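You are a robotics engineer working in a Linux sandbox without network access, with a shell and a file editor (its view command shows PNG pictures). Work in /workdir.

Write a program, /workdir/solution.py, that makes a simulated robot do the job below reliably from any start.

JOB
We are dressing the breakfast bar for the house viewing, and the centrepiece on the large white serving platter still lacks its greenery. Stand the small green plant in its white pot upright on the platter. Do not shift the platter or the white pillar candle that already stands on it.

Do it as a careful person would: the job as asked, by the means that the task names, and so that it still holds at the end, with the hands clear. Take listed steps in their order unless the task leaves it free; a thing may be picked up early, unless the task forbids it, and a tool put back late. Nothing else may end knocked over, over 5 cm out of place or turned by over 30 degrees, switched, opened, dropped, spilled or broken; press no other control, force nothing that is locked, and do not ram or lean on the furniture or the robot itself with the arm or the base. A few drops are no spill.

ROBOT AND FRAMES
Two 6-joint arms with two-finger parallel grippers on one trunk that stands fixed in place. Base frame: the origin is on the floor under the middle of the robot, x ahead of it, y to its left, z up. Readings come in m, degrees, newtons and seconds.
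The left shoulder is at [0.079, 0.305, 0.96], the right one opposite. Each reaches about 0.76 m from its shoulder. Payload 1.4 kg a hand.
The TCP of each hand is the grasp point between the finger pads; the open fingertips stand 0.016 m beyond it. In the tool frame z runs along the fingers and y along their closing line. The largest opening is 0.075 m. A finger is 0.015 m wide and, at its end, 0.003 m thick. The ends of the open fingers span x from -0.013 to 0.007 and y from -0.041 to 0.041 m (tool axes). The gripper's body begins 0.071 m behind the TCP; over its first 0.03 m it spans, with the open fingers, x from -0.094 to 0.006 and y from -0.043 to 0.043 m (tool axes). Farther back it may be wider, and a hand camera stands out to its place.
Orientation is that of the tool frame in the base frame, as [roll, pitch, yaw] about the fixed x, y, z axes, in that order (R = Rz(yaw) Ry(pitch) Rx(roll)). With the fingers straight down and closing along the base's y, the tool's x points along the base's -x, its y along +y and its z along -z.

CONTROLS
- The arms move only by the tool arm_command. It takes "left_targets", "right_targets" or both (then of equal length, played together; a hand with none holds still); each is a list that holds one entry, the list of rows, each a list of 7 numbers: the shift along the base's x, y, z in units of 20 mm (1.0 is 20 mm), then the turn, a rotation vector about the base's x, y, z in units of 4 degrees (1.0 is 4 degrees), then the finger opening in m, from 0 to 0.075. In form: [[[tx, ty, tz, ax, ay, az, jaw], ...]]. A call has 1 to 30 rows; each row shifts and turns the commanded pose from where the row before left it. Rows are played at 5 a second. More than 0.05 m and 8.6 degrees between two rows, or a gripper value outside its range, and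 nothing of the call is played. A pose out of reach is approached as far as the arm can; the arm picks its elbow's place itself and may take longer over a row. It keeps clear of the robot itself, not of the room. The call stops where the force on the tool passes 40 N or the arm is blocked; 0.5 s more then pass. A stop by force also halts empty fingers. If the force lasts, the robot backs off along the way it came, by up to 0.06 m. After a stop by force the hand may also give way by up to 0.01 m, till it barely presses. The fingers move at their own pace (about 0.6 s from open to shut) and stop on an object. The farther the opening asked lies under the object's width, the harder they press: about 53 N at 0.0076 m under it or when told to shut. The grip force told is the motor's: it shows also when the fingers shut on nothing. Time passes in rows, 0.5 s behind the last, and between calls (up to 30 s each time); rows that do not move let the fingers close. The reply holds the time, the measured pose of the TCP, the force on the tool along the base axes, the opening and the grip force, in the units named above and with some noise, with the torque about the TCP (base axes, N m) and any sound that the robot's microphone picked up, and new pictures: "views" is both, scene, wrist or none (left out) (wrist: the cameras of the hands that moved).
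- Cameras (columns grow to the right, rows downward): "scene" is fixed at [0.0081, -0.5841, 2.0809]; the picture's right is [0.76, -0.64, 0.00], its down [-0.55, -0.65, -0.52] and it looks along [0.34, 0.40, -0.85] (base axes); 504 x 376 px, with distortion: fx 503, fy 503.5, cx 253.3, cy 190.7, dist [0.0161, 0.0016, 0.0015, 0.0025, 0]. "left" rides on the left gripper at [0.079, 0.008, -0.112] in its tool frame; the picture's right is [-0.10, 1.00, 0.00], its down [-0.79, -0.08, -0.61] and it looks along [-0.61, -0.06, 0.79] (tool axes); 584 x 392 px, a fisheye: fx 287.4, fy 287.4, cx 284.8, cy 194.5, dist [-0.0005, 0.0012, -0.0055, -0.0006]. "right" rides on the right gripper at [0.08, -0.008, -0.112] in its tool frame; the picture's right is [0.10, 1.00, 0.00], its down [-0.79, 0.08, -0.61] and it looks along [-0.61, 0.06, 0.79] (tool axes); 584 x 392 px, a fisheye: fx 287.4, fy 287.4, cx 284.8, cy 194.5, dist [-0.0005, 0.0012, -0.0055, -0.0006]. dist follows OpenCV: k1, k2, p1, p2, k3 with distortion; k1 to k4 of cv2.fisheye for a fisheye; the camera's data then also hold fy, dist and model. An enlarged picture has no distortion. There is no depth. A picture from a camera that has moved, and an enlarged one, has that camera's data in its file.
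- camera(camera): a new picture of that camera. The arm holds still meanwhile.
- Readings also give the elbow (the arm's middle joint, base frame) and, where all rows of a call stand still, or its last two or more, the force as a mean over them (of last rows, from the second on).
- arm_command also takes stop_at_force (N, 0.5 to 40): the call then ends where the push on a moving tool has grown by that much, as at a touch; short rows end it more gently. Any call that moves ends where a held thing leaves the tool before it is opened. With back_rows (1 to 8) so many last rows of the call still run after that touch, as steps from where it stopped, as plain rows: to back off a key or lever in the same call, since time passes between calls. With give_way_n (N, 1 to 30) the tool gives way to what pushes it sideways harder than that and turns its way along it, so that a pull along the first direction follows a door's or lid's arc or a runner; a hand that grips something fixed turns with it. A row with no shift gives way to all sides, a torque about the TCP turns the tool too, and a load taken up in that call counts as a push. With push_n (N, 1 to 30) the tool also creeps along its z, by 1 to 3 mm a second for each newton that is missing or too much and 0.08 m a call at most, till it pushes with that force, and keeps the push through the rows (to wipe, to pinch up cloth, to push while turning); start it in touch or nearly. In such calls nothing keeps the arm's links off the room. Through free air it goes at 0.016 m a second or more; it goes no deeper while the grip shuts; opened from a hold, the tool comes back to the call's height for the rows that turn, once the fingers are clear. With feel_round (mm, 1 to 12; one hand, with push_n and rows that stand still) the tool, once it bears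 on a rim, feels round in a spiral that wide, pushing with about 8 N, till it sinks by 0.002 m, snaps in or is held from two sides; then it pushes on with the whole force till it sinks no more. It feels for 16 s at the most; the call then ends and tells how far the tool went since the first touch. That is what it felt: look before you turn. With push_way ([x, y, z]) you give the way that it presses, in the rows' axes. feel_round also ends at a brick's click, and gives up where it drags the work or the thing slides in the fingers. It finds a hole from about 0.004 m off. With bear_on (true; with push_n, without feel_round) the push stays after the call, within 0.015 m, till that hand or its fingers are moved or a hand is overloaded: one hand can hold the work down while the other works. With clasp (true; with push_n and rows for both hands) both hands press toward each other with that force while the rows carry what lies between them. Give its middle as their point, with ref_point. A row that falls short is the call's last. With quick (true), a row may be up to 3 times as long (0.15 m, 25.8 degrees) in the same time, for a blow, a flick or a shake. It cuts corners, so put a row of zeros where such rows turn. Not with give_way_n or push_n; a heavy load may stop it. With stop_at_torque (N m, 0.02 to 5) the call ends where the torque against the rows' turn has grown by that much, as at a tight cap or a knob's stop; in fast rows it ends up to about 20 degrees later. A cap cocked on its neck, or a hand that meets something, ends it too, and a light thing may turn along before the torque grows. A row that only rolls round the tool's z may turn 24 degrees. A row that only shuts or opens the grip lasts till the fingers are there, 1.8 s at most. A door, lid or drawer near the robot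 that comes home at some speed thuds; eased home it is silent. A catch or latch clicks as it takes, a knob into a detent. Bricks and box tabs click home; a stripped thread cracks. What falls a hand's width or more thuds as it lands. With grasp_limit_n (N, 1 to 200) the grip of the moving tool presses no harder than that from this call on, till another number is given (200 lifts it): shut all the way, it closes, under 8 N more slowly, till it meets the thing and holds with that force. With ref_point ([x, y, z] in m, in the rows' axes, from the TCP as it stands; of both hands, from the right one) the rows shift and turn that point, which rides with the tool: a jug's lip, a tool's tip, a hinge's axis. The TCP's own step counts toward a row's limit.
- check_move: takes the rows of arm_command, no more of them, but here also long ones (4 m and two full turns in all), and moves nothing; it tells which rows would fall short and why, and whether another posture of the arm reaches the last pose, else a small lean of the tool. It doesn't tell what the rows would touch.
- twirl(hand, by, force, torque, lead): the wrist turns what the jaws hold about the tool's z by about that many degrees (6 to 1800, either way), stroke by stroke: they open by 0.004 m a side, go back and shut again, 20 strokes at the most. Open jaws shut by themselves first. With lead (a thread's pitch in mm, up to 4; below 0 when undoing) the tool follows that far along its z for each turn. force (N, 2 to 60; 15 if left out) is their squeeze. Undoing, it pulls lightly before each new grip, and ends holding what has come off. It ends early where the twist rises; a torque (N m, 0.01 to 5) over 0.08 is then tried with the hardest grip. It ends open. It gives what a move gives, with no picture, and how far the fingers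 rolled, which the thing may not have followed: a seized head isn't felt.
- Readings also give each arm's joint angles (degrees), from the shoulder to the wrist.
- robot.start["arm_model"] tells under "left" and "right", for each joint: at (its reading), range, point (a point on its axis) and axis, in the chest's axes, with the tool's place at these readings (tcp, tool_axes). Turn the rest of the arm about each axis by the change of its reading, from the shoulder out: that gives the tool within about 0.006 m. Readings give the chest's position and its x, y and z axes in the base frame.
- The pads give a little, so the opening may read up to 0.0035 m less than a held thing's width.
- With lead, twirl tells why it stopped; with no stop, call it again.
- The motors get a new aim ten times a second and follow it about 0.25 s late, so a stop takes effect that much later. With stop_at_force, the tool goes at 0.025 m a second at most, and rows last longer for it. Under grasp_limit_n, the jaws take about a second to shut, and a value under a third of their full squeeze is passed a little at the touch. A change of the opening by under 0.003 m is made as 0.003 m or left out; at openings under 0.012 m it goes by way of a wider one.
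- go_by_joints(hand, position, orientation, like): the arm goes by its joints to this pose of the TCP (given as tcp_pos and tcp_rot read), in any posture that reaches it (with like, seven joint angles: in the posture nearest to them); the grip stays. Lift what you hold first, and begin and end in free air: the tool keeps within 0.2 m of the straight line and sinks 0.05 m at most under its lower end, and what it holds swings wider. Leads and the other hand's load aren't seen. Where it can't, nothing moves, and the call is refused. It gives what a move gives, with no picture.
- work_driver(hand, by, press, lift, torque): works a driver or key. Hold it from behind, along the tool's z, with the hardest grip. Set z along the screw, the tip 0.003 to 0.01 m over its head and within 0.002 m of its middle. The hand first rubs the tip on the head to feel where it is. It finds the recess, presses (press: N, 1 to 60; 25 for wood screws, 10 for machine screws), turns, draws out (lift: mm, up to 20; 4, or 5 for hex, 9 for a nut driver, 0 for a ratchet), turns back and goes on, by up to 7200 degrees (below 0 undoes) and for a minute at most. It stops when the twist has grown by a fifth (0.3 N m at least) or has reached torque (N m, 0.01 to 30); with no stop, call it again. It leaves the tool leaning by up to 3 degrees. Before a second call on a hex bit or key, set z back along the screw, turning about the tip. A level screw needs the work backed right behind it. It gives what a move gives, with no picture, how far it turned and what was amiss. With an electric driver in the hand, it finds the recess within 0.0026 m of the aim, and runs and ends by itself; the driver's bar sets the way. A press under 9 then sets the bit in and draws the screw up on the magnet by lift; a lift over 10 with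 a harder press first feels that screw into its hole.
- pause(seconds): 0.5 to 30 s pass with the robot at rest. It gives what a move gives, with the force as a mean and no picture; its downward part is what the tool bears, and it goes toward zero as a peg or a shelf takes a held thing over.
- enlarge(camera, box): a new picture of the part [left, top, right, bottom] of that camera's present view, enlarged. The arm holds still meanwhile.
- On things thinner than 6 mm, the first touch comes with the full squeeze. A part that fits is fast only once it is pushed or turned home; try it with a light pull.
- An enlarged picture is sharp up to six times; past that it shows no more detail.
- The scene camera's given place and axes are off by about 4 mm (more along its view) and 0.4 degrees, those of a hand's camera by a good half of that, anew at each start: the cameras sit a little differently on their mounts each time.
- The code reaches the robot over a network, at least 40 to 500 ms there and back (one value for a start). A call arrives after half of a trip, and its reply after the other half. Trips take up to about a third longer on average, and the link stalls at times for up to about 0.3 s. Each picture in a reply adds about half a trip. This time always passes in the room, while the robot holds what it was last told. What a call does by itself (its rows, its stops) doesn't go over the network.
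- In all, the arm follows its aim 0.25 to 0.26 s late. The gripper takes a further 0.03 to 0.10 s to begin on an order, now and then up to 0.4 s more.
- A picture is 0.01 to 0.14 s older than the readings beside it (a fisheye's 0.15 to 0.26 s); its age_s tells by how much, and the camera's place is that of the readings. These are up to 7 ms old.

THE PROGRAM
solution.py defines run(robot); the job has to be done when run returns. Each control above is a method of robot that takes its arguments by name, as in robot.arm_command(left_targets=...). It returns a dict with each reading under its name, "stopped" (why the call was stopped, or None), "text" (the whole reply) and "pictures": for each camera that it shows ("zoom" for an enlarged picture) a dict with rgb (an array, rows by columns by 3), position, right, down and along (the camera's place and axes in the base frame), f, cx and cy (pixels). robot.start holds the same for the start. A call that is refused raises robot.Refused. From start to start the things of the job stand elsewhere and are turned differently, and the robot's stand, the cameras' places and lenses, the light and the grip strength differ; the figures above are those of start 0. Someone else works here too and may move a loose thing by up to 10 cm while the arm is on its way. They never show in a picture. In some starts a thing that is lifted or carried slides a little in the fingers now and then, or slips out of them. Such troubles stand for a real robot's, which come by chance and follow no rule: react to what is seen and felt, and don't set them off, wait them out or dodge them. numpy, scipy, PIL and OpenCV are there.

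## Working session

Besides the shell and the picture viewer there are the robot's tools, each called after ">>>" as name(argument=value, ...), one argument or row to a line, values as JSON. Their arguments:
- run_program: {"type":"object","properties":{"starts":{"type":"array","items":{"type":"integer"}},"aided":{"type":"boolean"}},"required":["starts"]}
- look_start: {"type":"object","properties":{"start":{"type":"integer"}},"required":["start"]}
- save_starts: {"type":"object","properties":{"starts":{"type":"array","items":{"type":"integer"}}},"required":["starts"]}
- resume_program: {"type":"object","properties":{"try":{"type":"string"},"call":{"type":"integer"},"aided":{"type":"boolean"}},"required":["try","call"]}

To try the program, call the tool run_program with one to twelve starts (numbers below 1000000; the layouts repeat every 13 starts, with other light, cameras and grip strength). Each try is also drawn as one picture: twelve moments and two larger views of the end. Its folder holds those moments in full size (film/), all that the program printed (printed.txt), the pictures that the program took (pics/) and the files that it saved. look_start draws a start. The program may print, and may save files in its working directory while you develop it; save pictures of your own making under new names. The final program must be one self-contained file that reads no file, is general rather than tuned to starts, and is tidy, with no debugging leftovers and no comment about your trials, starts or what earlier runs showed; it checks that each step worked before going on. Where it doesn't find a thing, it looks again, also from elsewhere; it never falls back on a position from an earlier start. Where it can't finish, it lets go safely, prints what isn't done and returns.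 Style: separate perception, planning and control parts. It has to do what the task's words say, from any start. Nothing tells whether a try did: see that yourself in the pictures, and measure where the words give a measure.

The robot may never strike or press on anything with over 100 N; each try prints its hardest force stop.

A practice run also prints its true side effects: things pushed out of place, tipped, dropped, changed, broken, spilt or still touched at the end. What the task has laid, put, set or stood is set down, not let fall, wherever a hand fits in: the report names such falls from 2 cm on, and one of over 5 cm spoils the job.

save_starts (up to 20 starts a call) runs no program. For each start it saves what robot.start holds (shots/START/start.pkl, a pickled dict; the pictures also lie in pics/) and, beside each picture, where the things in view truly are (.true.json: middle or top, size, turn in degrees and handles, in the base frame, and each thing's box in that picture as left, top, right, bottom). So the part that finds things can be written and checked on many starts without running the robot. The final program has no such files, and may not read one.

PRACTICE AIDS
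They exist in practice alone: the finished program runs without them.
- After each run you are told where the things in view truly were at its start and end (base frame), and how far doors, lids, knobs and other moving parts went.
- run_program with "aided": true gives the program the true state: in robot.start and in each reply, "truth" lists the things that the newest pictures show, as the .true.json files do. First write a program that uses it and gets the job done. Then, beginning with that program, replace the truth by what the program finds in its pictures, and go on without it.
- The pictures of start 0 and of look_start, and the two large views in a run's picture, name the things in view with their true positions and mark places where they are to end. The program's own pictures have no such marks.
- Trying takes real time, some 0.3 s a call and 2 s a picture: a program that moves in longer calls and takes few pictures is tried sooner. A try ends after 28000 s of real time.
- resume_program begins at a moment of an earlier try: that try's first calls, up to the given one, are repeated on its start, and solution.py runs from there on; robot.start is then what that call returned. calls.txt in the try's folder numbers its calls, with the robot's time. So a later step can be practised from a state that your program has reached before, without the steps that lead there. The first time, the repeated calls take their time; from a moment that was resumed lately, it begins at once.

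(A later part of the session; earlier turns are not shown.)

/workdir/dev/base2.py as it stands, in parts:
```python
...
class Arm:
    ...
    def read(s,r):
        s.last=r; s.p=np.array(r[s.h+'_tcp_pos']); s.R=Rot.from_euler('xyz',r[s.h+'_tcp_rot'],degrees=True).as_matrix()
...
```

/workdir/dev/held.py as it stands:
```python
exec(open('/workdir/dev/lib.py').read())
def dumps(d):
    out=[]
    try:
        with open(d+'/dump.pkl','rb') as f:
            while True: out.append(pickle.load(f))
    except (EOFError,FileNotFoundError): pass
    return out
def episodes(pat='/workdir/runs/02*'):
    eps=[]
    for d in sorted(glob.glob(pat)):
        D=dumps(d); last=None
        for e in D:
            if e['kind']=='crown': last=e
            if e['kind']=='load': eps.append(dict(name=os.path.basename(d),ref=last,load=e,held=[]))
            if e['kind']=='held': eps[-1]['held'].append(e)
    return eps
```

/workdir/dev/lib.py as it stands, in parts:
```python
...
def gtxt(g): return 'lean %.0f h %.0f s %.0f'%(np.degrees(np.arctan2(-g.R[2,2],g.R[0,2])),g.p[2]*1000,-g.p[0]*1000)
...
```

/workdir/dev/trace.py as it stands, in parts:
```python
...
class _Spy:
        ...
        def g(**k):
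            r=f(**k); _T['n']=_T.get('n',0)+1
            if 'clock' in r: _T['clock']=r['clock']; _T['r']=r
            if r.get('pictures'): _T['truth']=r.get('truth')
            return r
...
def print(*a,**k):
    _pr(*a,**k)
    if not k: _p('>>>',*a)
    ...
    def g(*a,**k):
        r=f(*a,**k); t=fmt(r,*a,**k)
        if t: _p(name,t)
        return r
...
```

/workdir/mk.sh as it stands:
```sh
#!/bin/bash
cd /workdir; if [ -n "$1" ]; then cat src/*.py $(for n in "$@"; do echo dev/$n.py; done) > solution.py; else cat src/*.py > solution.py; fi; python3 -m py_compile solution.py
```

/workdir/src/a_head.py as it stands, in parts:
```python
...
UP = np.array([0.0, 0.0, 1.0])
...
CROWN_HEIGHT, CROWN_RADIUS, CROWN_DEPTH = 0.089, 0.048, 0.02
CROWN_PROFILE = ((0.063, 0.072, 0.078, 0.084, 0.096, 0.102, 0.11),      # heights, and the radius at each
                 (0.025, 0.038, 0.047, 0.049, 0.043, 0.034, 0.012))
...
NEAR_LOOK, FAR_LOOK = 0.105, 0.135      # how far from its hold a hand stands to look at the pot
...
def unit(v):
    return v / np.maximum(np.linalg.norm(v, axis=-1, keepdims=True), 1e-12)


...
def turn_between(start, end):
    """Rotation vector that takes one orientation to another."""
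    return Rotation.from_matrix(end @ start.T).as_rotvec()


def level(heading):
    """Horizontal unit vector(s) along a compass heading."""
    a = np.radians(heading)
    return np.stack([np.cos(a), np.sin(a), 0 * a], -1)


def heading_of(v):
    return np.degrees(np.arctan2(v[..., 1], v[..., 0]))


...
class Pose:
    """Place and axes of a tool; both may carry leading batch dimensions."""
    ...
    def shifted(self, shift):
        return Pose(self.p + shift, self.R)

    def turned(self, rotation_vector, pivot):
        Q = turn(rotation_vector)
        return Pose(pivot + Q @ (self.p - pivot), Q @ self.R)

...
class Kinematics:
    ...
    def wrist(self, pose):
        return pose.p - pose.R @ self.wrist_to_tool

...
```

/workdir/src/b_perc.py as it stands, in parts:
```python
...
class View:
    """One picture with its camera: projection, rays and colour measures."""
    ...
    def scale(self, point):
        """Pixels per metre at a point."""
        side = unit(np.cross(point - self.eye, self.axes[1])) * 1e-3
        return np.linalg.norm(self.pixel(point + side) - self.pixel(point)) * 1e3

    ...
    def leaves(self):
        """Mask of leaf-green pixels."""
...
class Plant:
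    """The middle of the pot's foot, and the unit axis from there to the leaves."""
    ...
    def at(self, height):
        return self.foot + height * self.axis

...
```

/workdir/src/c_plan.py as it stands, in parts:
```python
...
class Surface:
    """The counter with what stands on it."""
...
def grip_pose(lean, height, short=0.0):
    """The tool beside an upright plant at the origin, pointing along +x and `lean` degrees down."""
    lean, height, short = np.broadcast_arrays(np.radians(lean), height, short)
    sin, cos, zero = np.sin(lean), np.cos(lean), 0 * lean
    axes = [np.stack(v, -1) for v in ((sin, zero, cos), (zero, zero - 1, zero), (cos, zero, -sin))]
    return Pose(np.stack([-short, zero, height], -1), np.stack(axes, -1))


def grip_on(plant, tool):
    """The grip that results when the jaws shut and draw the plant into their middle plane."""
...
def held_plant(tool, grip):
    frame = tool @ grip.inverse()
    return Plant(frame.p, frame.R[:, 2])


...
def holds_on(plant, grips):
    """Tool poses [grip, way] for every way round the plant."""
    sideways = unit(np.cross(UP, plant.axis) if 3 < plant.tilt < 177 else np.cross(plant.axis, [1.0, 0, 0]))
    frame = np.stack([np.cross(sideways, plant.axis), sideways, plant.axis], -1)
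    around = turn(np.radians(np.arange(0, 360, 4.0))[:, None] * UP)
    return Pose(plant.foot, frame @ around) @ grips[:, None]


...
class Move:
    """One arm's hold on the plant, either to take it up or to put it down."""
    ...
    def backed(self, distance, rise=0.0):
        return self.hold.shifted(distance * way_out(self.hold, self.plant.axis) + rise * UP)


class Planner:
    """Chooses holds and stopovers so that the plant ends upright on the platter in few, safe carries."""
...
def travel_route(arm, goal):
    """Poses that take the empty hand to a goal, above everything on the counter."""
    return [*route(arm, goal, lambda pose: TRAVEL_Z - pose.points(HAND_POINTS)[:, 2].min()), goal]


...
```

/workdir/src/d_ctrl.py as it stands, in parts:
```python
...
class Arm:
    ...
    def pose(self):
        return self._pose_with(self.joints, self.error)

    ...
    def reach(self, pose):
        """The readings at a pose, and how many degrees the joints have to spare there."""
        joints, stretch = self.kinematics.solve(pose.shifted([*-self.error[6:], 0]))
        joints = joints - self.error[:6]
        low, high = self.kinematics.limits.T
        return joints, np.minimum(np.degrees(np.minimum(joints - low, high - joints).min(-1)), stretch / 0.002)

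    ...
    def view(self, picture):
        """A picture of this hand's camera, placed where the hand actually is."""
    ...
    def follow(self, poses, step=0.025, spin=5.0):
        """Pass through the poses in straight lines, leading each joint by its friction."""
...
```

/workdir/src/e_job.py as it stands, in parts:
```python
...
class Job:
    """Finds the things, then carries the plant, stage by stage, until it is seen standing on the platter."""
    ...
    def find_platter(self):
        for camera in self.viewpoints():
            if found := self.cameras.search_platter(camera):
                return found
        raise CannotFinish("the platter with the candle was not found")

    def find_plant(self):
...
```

View /workdir/dev/t.png

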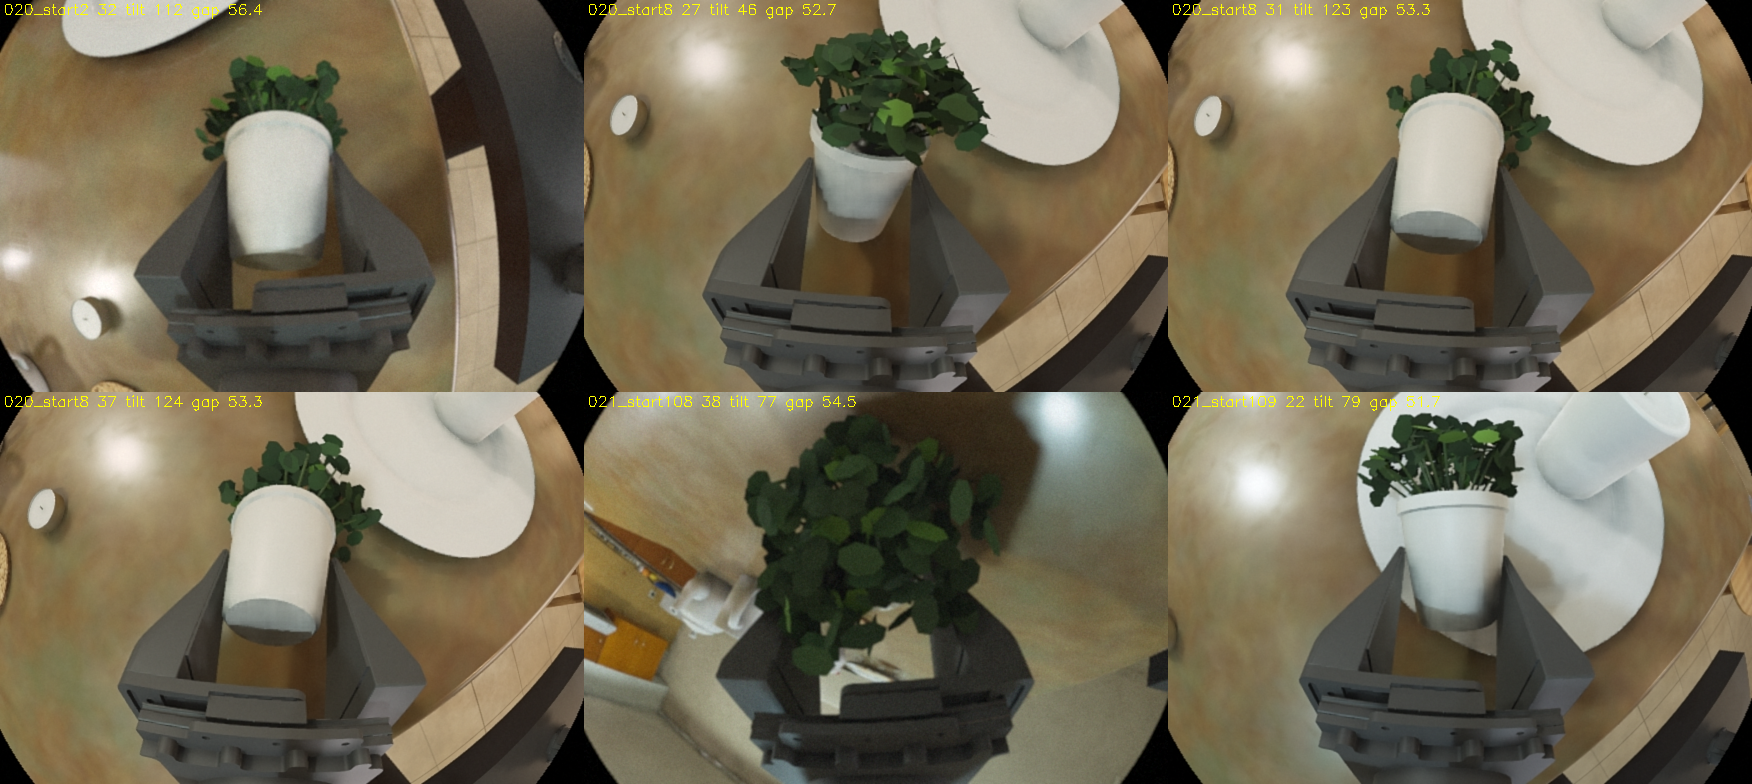

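```bash
cd /workdir && cat > dev/t14.py <<'EOF'
exec(open('/workdir/dev/held.py').read())
def blob(view,plant):
    middle = plant.at(CROWN_HEIGHT)
    pixel, radius = view.pixel(middle), CROWN_RADIUS * view.scale(middle)
    kernel = cv2.getStructuringElement(cv2.MORPH_ELLIPSE, (2 * int(radius / 8) + 3,) * 2)
    solid = cv2.morphologyEx(view.leaves().astype(np.uint8), cv2.MORPH_CLOSE, kernel)
    solid = cv2.morphologyEx(solid, cv2.MORPH_OPEN, kernel)
    outlines = [outline for outline in cv2.findContours(solid, cv2.RETR_EXTERNAL, cv2.CHAIN_APPROX_SIMPLE)[0]
                if cv2.pointPolygonTest(outline, tuple(map(float, pixel)), True) > -0.5 * radius]
    return max(map(cv2.moments, outlines), key=lambda m: m["m00"], default=None)
def feats(m): return np.array([m['m01']/m['m00'],np.sqrt(m['mu20']/m['m00']),np.sqrt(m['mu02']/m['m00'])])
CP=np.vstack([r*level(np.arange(0,360,15))+h*UP for h,r in zip(*CROWN_PROFILE)])
def pred(view,plant):
    a=unit(np.cross(plant.axis,view.axes[0])); F=np.stack([a,np.cross(plant.axis,a),plant.axis],-1)
    uv=np.clip(view.pixel(plant.foot+CP@F.T),0,view.size)
    return feats(cv2.moments(cv2.convexHull(uv.astype(np.float32))))
if __name__=='__main__':
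  for ep in episodes():
    rv=View(ep['ref']['view']); P=Plant(ep['load']['foot'],ep['load']['axis']); T0=Pose(*ep['load']['tool']); g=grip_on(P,T0)
    o=feats(blob(rv,P)); p=pred(rv,P)
    print(ep['name'],gtxt(g),'ref dv %.0f su %.2f sv %.2f'%(o[0]-p[0],*(o/p)[1:]))
    for h in ep['held'][:4]:
        v=View(h['view']); T=Pose(*h['tool']); Q=held_plant(T,g); m=blob(v,Q)
        if m is None or h['gap']<.03: continue
        f=feats(m); q=pred(v,Q)
        print('    true %3.0f  expected tilt %3.0f gap %.1f | dv %4.0f su %.2f sv %.2f  asp %.2f'%(h['truth']['tilt'],Q.tilt,h['gap']*1e3,f[0]-q[0]-(o[0]-p[0]),*(f/q/(o/p))[1:],(f/q/(o/p))[2]/(f/q/(o/p))[1]))
  print(h['truth'])
  for t in (-10,5,10,15,20,30,45):
    pin=.05*UP; Q=held_plant(T0,g.turned([0,-np.radians(t),0],pin)); v=View(ep['held'][0]['view']); a=pred(v,Q); b=pred(v,held_plant(T0,g)); print(t,a[0]-b[0],(a/b)[1:])
  for s in ([-.005,0,0],[0,0,.005]):
    Q=held_plant(T0,g.shifted(s)); a=pred(v,Q); print(s,a[0]-b[0],(a/b)[1:])
EOF
python3 dev/t14.py
```

```text
020_start2 lean 46 h 42 s 4 ref dv -16 su 0.80 sv 0.84
    true   0  expected tilt   0 gap 53.1 | dv   -2 su 1.00 sv 1.07  asp 1.07
    true   0  expected tilt   0 gap 53.1 | dv   -4 su 1.00 sv 1.07  asp 1.07
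    true   0  expected tilt   0 gap 53.4 | dv   -4 su 1.00 sv 1.06  asp 1.06
    true   0  expected tilt   1 gap 53.7 | dv   -3 su 1.00 sv 1.07  asp 1.06
020_start3 lean 46 h 42 s 4 ref dv 1 su 0.87 sv 0.86
    true   6  expected tilt   0 gap 52.0 | dv  -22 su 1.01 sv 0.94  asp 0.93
    true   7  expected tilt   1 gap 52.0 | dv  -23 su 1.01 sv 0.94  asp 0.93
    true   7  expected tilt   1 gap 52.4 | dv  -24 su 1.01 sv 0.94  asp 0.93
    true   7  expected tilt   1 gap 52.7 | dv  -23 su 1.01 sv 0.93  asp 0.92
020_start4 lean 49 h 39 s 4 ref dv -13 su 0.91 sv 0.84
    true   7  expected tilt   0 gap 54.5 | dv  -13 su 1.00 sv 0.97  asp 0.97
    true   8  expected tilt   0 gap 54.5 | dv  -12 su 1.00 sv 0.97  asp 0.97
    true   8  expected tilt   0 gap 54.8 | dv  -12 su 1.00 sv 0.97  asp 0.97
    true   8  expected tilt   0 gap 54.8 | dv  -13 su 1.00 sv 0.97  asp 0.97
020_start5 lean 46 h 41 s 3 ref dv -20 su 0.82 sv 0.87
    true   1  expected tilt   0 gap 52.1 | dv   -3 su 1.02 sv 1.04  asp 1.01
    true   2  expected tilt   1 gap 52.1 | dv   -2 su 1.02 sv 1.03  asp 1.01
    true   2  expected tilt   1 gap 52.5 | dv   -3 su 1.02 sv 1.03  asp 1.01
    true   2  expected tilt   1 gap 52.7 | dv   -4 su 1.02 sv 1.04  asp 1.01
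020_start8 lean 49 h 39 s 3 ref dv -4 su 0.82 sv 0.95
    true   3  expected tilt   0 gap 51.8 | dv   -9 su 1.05 sv 0.97  asp 0.92
    true  46  expected tilt   1 gap 52.7 | dv  -69 su 0.78 sv 0.46  asp 0.58
    true  46  expected tilt   1 gap 53.0 | dv  -69 su 0.78 sv 0.46  asp 0.58
    true 123  expected tilt   0 gap 53.3 | dv  -89 su 0.35 sv 0.20  asp 0.58
020_start9 lean 46 h 45 s 4 ref dv -16 su 0.90 sv 0.82
    true   4  expected tilt   1 gap 54.3 | dv   -6 su 1.03 sv 1.00  asp 0.97
    true   4  expected tilt   0 gap 54.3 | dv   -6 su 1.03 sv 0.99  asp 0.97
    true   4  expected tilt   1 gap 54.6 | dv   -6 su 1.03 sv 0.99  asp 0.96
    true   4  expected tilt   1 gap 54.8 | dv   -6 su 1.03 sv 0.99  asp 0.97
021_start100 lean 49 h 37 s 5 ref dv -9 su 0.87 sv 0.84
    true   7  expected tilt   0 gap 53.8 | dv   -2 su 1.03 sv 0.96  asp 0.93
    true   5  expected tilt   3 gap 53.8 | dv   -3 su 1.02 sv 0.95  asp 0.92
    true   7  expected tilt   2 gap 53.8 | dv   -4 su 1.02 sv 0.94  asp 0.92
021_start102 lean 43 h 40 s 4 ref dv 9 su 0.93 sv 0.98
    true   4  expected tilt   0 gap 51.8 | dv   -8 su 1.00 sv 0.94  asp 0.94
    true   5  expected tilt   2 gap 51.8 | dv   -9 su 1.00 sv 0.93  asp 0.93
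021_start102 lean 46 h 41 s 4 ref dv 3 su 0.82 sv 0.98
    true   1  expected tilt   0 gap 51.1 | dv  -10 su 1.03 sv 0.96  asp 0.93
    true   4  expected tilt   3 gap 51.1 | dv  -10 su 1.03 sv 0.96  asp 0.93
    true   4  expected tilt   2 gap 51.1 | dv   -9 su 1.02 sv 0.96  asp 0.94
021_start103 lean 55 h 26 s 6 ref dv -4 su 0.89 sv 0.99
    true   3  expected tilt   5 gap 49.3 | dv   -7 su 1.04 sv 0.98  asp 0.94
    true   7  expected tilt   3 gap 46.5 | dv  -17 su 1.09 sv 1.01  asp 0.92
    true  10  expected tilt   8 gap 46.5 | dv  -16 su 1.09 sv 1.01  asp 0.93
021_start104 lean 52 h 25 s 3 ref dv -10 su 0.85 sv 0.91
    true   0  expected tilt   5 gap 47.8 | dv  -10 su 1.02 sv 0.99  asp 0.97
    true   4  expected tilt   0 gap 47.8 | dv  -11 su 1.02 sv 0.99  asp 0.97
021_start104 lean 46 h 39 s 3 ref dv 10 su 0.92 sv 0.97
    true   6  expected tilt   0 gap 53.0 | dv  -13 su 1.05 sv 0.97  asp 0.92
    true   9  expected tilt   3 gap 53.0 | dv  -13 su 1.05 sv 0.97  asp 0.93
    true  11  expected tilt   7 gap 53.0 | dv  -13 su 1.04 sv 0.97  asp 0.93
021_start105 lean 49 h 39 s 3 ref dv -9 su 0.85 sv 0.91
    true   2  expected tilt   9 gap 53.6 | dv  -11 su 1.04 sv 0.99  asp 0.96
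    true   2  expected tilt   6 gap 53.6 | dv  -10 su 1.04 sv 0.99  asp 0.96
    true   3  expected tilt   6 gap 53.6 | dv  -11 su 1.04 sv 0.99  asp 0.95
021_start106 lean 49 h 38 s 4 ref dv -16 su 0.82 sv 0.84
    true   0  expected tilt   0 gap 52.1 | dv   -6 su 1.01 sv 1.09  asp 1.08
    true   6  expected tilt   6 gap 52.1 | dv   -7 su 1.01 sv 1.09  asp 1.08
    true   5  expected tilt   5 gap 52.1 | dv   -8 su 1.01 sv 1.09  asp 1.09
021_start107 lean 46 h 41 s 4 ref dv 3 su 0.88 sv 0.92
    true   6  expected tilt   0 gap 51.9 | dv  -22 su 1.02 sv 0.91  asp 0.89
    true   5  expected tilt   3 gap 51.9 | dv  -22 su 1.02 sv 0.90  asp 0.89
    true   6  expected tilt   8 gap 51.9 | dv  -22 su 1.02 sv 0.90  asp 0.89
021_start108 lean 49 h 39 s 3 ref dv -11 su 0.90 sv 0.83
    true   7  expected tilt   0 gap 54.5 | dv  -13 su 1.00 sv 0.98  asp 0.98
021_start108 lean 40 h 45 s 3 ref dv -8 su 0.87 sv 0.80
    true  77  expected tilt  81 gap 54.5 | dv   -5 su 1.06 sv 1.13  asp 1.06
    true   5  expected tilt   7 gap 54.5 | dv   -3 su 1.07 sv 1.13  asp 1.06
    true   7  expected tilt   7 gap 54.5 | dv   -2 su 1.06 sv 1.13  asp 1.07
021_start109 lean 49 h 38 s 4 ref dv -21 su 0.80 sv 0.83
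    true   0  expected tilt   5 gap 51.3 | dv   -5 su 1.03 sv 1.08  asp 1.05
    true  79  expected tilt   2 gap 51.7 | dv  -79 su 0.69 sv 0.33  asp 0.48
    true  81  expected tilt   2 gap 50.6 | dv  -84 su 0.69 sv 0.33  asp 0.48
021_start110 lean 46 h 51 s 4 ref dv 5 su 0.92 sv 0.92
    true   6  expected tilt   5 gap 52.7 | dv  -25 su 1.02 sv 1.00  asp 0.98
    true   6  expected tilt   7 gap 52.7 | dv  -24 su 1.03 sv 1.00  asp 0.97
    true   6  expected tilt   6 gap 52.7 | dv  -24 su 1.02 sv 0.99  asp 0.97
021_start8 lean 49 h 39 s 5 ref dv 1 su 0.82 sv 0.96
    true   3  expected tilt   0 gap 51.2 | dv  -12 su 1.04 sv 0.97  asp 0.94
    true   3  expected tilt   3 gap 51.2 | dv  -11 su 1.03 sv 0.97  asp 0.94
    true   1  expected tilt   3 gap 51.2 | dv  -11 su 1.04 sv 0.97  asp 0.93
{'name': 'small pot plant', 'centre': [0.55, -0.169, 0.979], 'size': [0.102, 0.092, 0.11], 'yaw': -168.0, 'tilt': 1, 'foot_top_z': [0.922, 1.035]}
-10 7.911614950850293 [1.002 0.998]
5 -3.614443895408101 [0.998 0.989]
10 -7.455017251551169 [0.996 0.967]
15 -11.749452519101538 [0.992 0.932]
20 -16.759461414386976 [0.988 0.886]
30 -29.371893380370523 [0.97  0.776]
45 -51.54555973272947 [0.926 0.595]
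[-0.005, 0, 0] -12.644849228837899 [0.993 0.989]
[0, 0, 0.005] 1.9481999607590694 [0.954 0.954]
```

```bash
cd /workdir/runs/021_start110 && grep "learn\|platter" trace.txt; ls ov*; python3 - <<'EOF'
import cv2,glob,numpy as np
fs=sorted(glob.glob('ov*'))[:6]
ims=[cv2.resize(cv2.imread(f),(560,480)) for f in fs]
for i,f in zip(ims,fs): cv2.putText(i,f,(3,14),0,.5,(0,255,255),1)
cv2.imwrite('/workdir/dev/t.png',np.vstack([np.hstack(ims[:3]),np.hstack(ims[3:6])]))
EOF
```

```text
  1   0s sight_platter 0.92 0.93 [ 525.9 -218.2]
  2   0s sight_platter 0.93 0.93 [ 525.4 -217.5]
 11  22s learn [ 0.3 -0.3 -0.2 -1.3  0.7 -0.8] [2.3 3.6]
 19  31s learn [ 0.4 -0.4 -0.3 -1.2  0.9 -1.1] [1.7 4.5]
 22  34s learn [ 0.5 -0.4 -0.3 -1.   0.8 -1.4] [1.5 6.3]
 31  52s sight_platter 0.45 0.80 [ 525.4 -217.5]
 31  52s learn [ 0.8 -0.6 -0.5 -0.1  1.5 -2.2] [2.  6.8]
 34  55s sight_platter 0.64 0.73 [ 525.4 -217.5]
 34  55s learn [ 0.9 -0.6 -0.5  0.1  1.6 -2.6] [2.2 7.5]
 47  81s >>> Done: the plant stands on the platter.
ov011_01.png
ov014_02.png
ov019_03.png
ov022_04.png
ov031_05.png
ov034_06.png
```

View /workdir/dev/t.png

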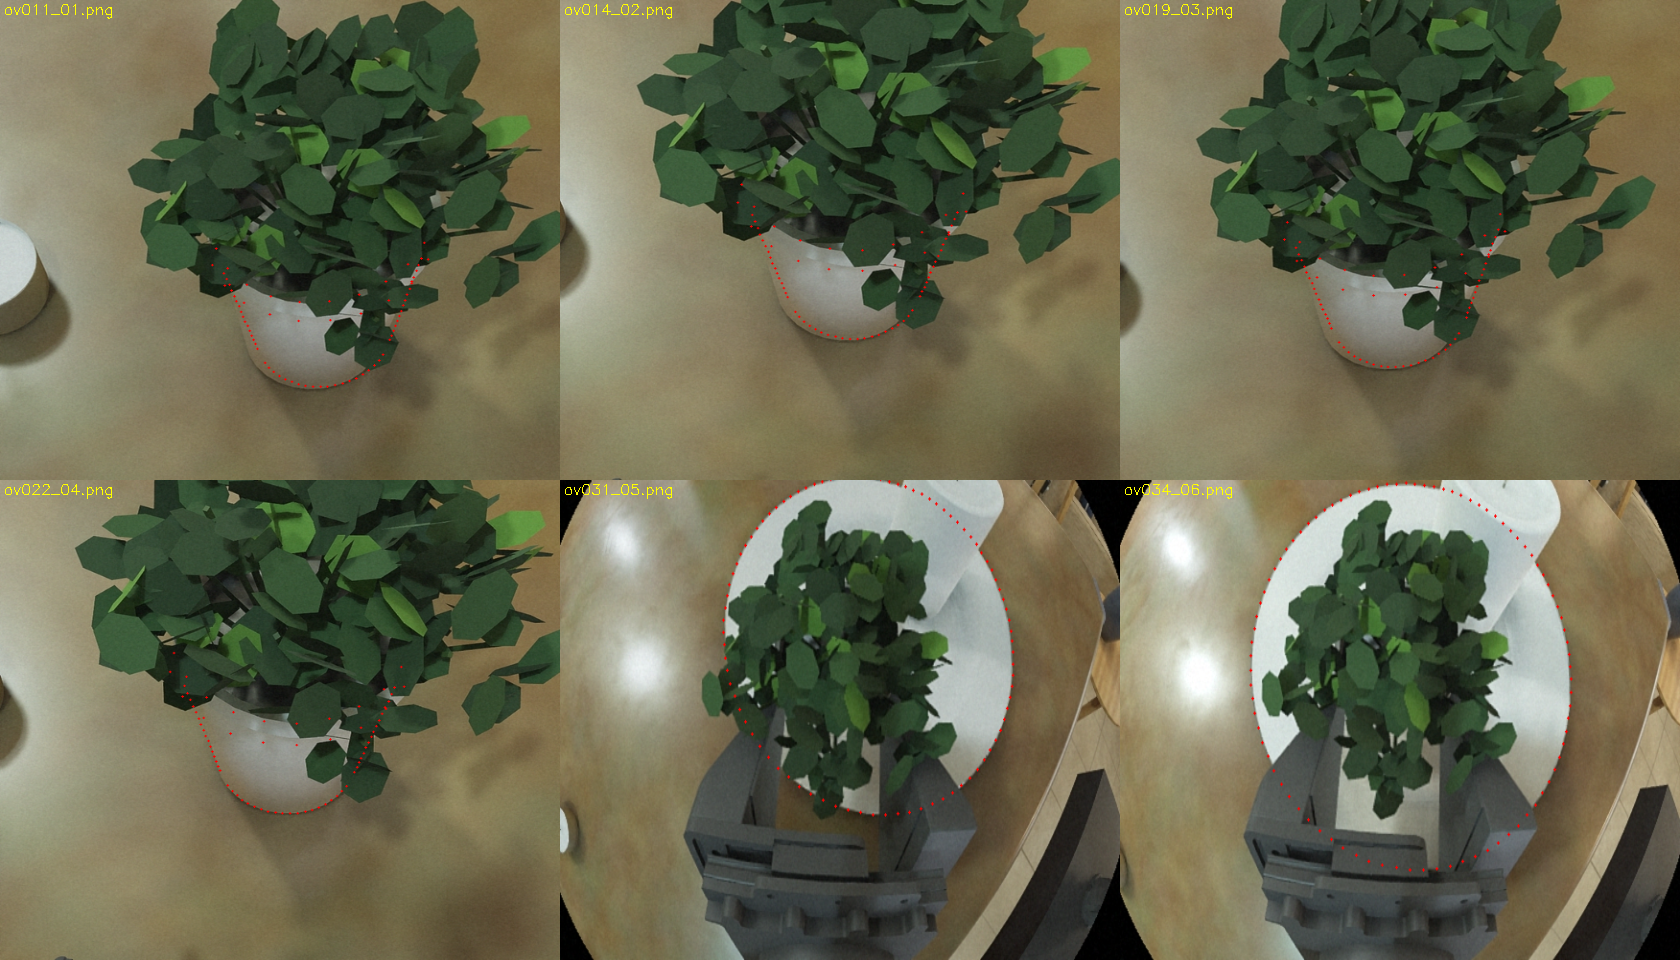

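```bash
cd /workdir && cat > dev/exp14.py <<'EOF'
def run(robot):
    job=Job(robot); job.surface=Surface(*job.find_platter()); plant=job.find_plant()
    L,R=job.arms; pl=Planner(job.arms,job.surface)
    R.follow([R.home]); L.follow([L.home]); base=L.home
    def check(goal):
        way=travel_route(R,goal); idx=np.unique(np.linspace(0,len(way)-2,28).astype(int)).tolist()+[len(way)-1]
        rows=[]; last=R.reading
        for i in idx:
            q=way[i]; rows.append([*map(float,(q.p-last.p)/.02),*map(float,np.degrees(turn_between(last.R,q.R))/4),.075]); last=q
        t=robot.check_move(right_targets=[rows])['text']
        return 'ok' if 'every row' in t else ('ARM' if 'other arm' in t else t[:90])
    for sw in (0,25,50):
        L.follow([base.turned(np.radians(s)*UP,L.kinematics.root) for s in np.linspace(max(0,sw-25),sw,6)])
        for y in (.135,.16,.19,.22):
            out=[]
            for x in (.40,.433,.47,.52):
                P=Plant(np.array([x,y,.9]),UP); H=holds_on(P,grip_pose(np.array([49.]),.038,.004))[0]
                sl=R.reach(H)[1]; ok=np.where((sl>4)&(H.R[:,0,2]>0))[0]
                if not len(ok): out.append('-'); continue
                h=H[ok[np.argmin(heading_of(H.R[ok][:,:,2]))]]; g=Move(R,h,P,0).backed(FAR_LOOK,.04); w=R.kinematics.wrist(g)
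                out.append('(%.0f %.0f) %s'%(*w[:2]*1000,check(g)))
            print(sw,y,out)
EOF
./mk.sh exp14
```

```text
(no output)
```

>>> run_program(
  starts=[101],
  aided=true,
)

```text
start 101: the program ran to its end; ended at 20 s after 18 calls; force stops 0; side effects: none; picture: runs/023_start101/film.png
truly, at the start (base frame, m): small pot plant middle [0.433, 0.135, 0.955], turned 95.0 degrees; serving platter middle [0.57, -0.12, 0.912], turned -90.0 degrees; pillar candle middle [0.57, -0.168, 0.964], turned -90.0 degrees; coaster middle [0.66, 0.36, 0.903], turned -90.0 degrees; tealight middle [0.66, 0.24, 0.908], turned -90.0 degrees; bar cupboard right door middle [0.388, 0.244, 0.492], turned to 0.0 degrees (shut 0.0, open 92.0); teaspoon middle [0.715, 0.51, 0.907], turned -82.0 degrees
truly, at the end (base frame, m): small pot plant middle [0.433, 0.135, 0.955], turned 95.0 degrees; serving platter middle [0.57, -0.12, 0.912], turned -90.0 degrees; pillar candle middle [0.57, -0.168, 0.964], turned -90.0 degrees
truly, parts that move: bar cupboard right door turns from 0 (shut) to 92 (open) degrees: 0 at the start, 0 to 0 on the way, 0 at the end
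0 0.135 ['(129 192) right hand would fall short: row 11, 12, 13, 14, 15, 16, 17, 18, 19, 20, 21, 22, 23, 24, 2', '(162 192) right hand would fall short: row 13, 14, 15, 16, 17, 18, 19, 20, 21, 22, 23, 24, 25, 26, 2', '-', '-']
0 0.16 ['(126 198) right hand would fall short: row 13, 14, 15, 16, 17, 18, 19, 20, 21, 22, 23, 24, 25, 26, 2', '-', '-', '-']
0 0.19 ['-', '-', '-', '-']
0 0.22 ['-', '-', '-', '-']
25 0.135 ['(129 192) right hand would fall short: row 11, 12, 13, 14, 15, 16, 17, 18, 19, 20, 21, 22, 23, 24, 2', '(162 192) right hand would fall short: row 13, 14, 15, 16, 17, 18, 19, 20, 21, 22, 23, 24, 25, 26, 2', '-', '-']
25 0.16 ['(126 198) right hand would fall short: row 13, 14, 15, 16, 17, 18, 19, 20, 21, 22, 23, 24, 25, 26, 2', '-', '-', '-']
25 0.19 ['-', '-', '-', '-']
25 0.22 ['-', '-', '-', '-']
50 0.135 ['(129 192) right hand would fall short: row 11, 12, 13, 14, 15, 16, 17, 18, 19, 20, 21, 22, 23, 24, 2', '(162 192) right hand would fall short: row 13, 14, 15, 16, 17, 18, 19, 20, 21, 22, 23, 24, 25, 26, 2', '-', '-']
50 0.16 ['(126 198) right hand would fall short: row 13, 14, 15, 16, 17, 18, 19, 20, 21, 22, 23, 24, 25, 26, 2', '-', '-', '-']
50 0.19 ['-', '-', '-', '-']
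50 0.22 ['-', '-', '-', '-']
```

```bash
cd /workdir && python3 - <<'EOF'
s=open('dev/exp14.py').read()
s=s.replace("q=way[i]; rows","lo,hi=R.kinematics.limits.T+np.radians([[1.],[-1.]]); q=R.kinematics.pose(np.clip(R.reach(way[i])[0],lo,hi)); rows")
s=s.replace("('ARM' if 'other arm' in t else t[:90])","t[t.find('('):][:130]")
s=s.replace("R.follow([R.home]); L.follow([L.home]); base=L.home","R.follow([R.home]); base=L.home; print(np.degrees(R.kinematics.limits).round().tolist())")
s=s.replace("for sw in (0,25,50):\n        L.follow","for sw in (-1,0,25,50):\n        if sw>=0: L.follow")
s=s.replace("(.135,.16,.19,.22)","(.11,.135,.16)").replace("(.40,.433,.47,.52)","(.40,.433,.47)")
open('dev/exp14.py','w').write(s)
EOF
./mk.sh exp14
```

```text
(no output)
```

>>> run_program(
  starts=[101],
  aided=true,
)

```text
start 101: the program ran to its end; ended at 24 s after 28 calls; force stops 0; side effects: none; picture: runs/024_start101/film.png
truly, at the start (base frame, m): small pot plant middle [0.433, 0.135, 0.955], turned 95.0 degrees; serving platter middle [0.57, -0.12, 0.912], turned -90.0 degrees; pillar candle middle [0.57, -0.168, 0.964], turned -90.0 degrees; coaster middle [0.66, 0.36, 0.903], turned -90.0 degrees; tealight middle [0.66, 0.24, 0.908], turned -90.0 degrees; bar cupboard right door middle [0.388, 0.244, 0.492], turned to 0.0 degrees (shut 0.0, open 92.0); teaspoon middle [0.715, 0.51, 0.907], turned -82.0 degrees
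truly, at the end (base frame, m): small pot plant middle [0.433, 0.135, 0.955], turned 95.0 degrees; serving platter middle [0.57, -0.12, 0.912], turned -90.0 degrees; pillar candle middle [0.57, -0.168, 0.964], turned -90.0 degrees
truly, parts that move: bar cupboard right door turns from 0 (shut) to 92 (open) degrees: 0 at the start, 0 to 0 on the way, 0 at the end
], [-88.0, 118.0], [2.0, 175.0], [-88.0, 88.0], [2.0, 178.0], [-118.0, 118.0]]
-1 0.11 ['(140 205) (row 28: the arm would meet the other arm; short by 0.006 m and 1.0 degrees; no clear posture reaches the last pose from here; it ', '(167 186) (row 27: joint 4 at its end (1 is at the shoulder); short by 0.005 m and 0.0 degrees; another posture of the arm reaches the last ', '-']
-1 0.135 ['(129 192) (row 27: joint 4 at its end (1 is at the shoulder); short by 0.005 m and 0.0 degrees; no clear posture reaches the last pose from ', '(162 192) (row 29: the arm would meet the other arm; short by 0.084 m and 8.0 degrees; another posture of the arm reaches the last pose)', '-']
-1 0.16 ['(126 198) (row 27: joint 4 at its end (1 is at the shoulder); short by 0.006 m and 1.0 degrees; no clear posture reaches the last pose from ', '-', '-']
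0 0.11 ['(140 205) (row 28: the arm would meet the other arm; short by 0.015 m and 2.0 degrees; another posture of the arm reaches the last pose)', '(167 186) (row 27: joint 4 at its end (1 is at the shoulder); short by 0.005 m and 0.0 degrees; another posture of the arm reaches the last ', '-']
0 0.135 ['(129 192) (row 27: joint 4 at its end (1 is at the shoulder); short by 0.005 m and 0.0 degrees; another posture of the arm reaches the last ', '(162 192) ok', '-']
0 0.16 ['(126 198) (row 27: joint 4 at its end (1 is at the shoulder); short by 0.006 m and 1.0 degrees; another posture of the arm reaches the last ', '-', '-']
25 0.11 ['(140 205) ok', '(167 186) (row 27: joint 4 at its end (1 is at the shoulder); short by 0.005 m and 0.0 degrees; another posture of the arm reaches the last ', '-']
25 0.135 ['(129 192) (row 27: joint 4 at its end (1 is at the shoulder); short by 0.005 m and 0.0 degrees; another posture of the arm reaches the last ', '(162 192) ok', '-']
25 0.16 ['(126 198) (row 27: joint 4 at its end (1 is at the shoulder); short by 0.006 m and 1.0 degrees; another posture of the arm reaches the last ', '-', '-']
50 0.11 ['(140 205) ok', '(167 186) (row 27: joint 4 at its end (1 is at the shoulder); short by 0.005 m and 0.0 degrees; another posture of the arm reaches the last ', '-']
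50 0.135 ['(129 192) (row 27: joint 4 at its end (1 is at the shoulder); short by 0.005 m and 0.0 degrees; another posture of the arm reaches the last ', '(162 192) ok', '-']
50 0.16 ['(126 198) (row 27: joint 4 at its end (1 is at the shoulder); short by 0.006 m and 1.0 degrees; another posture of the arm reaches the last ', '-', '-']
```

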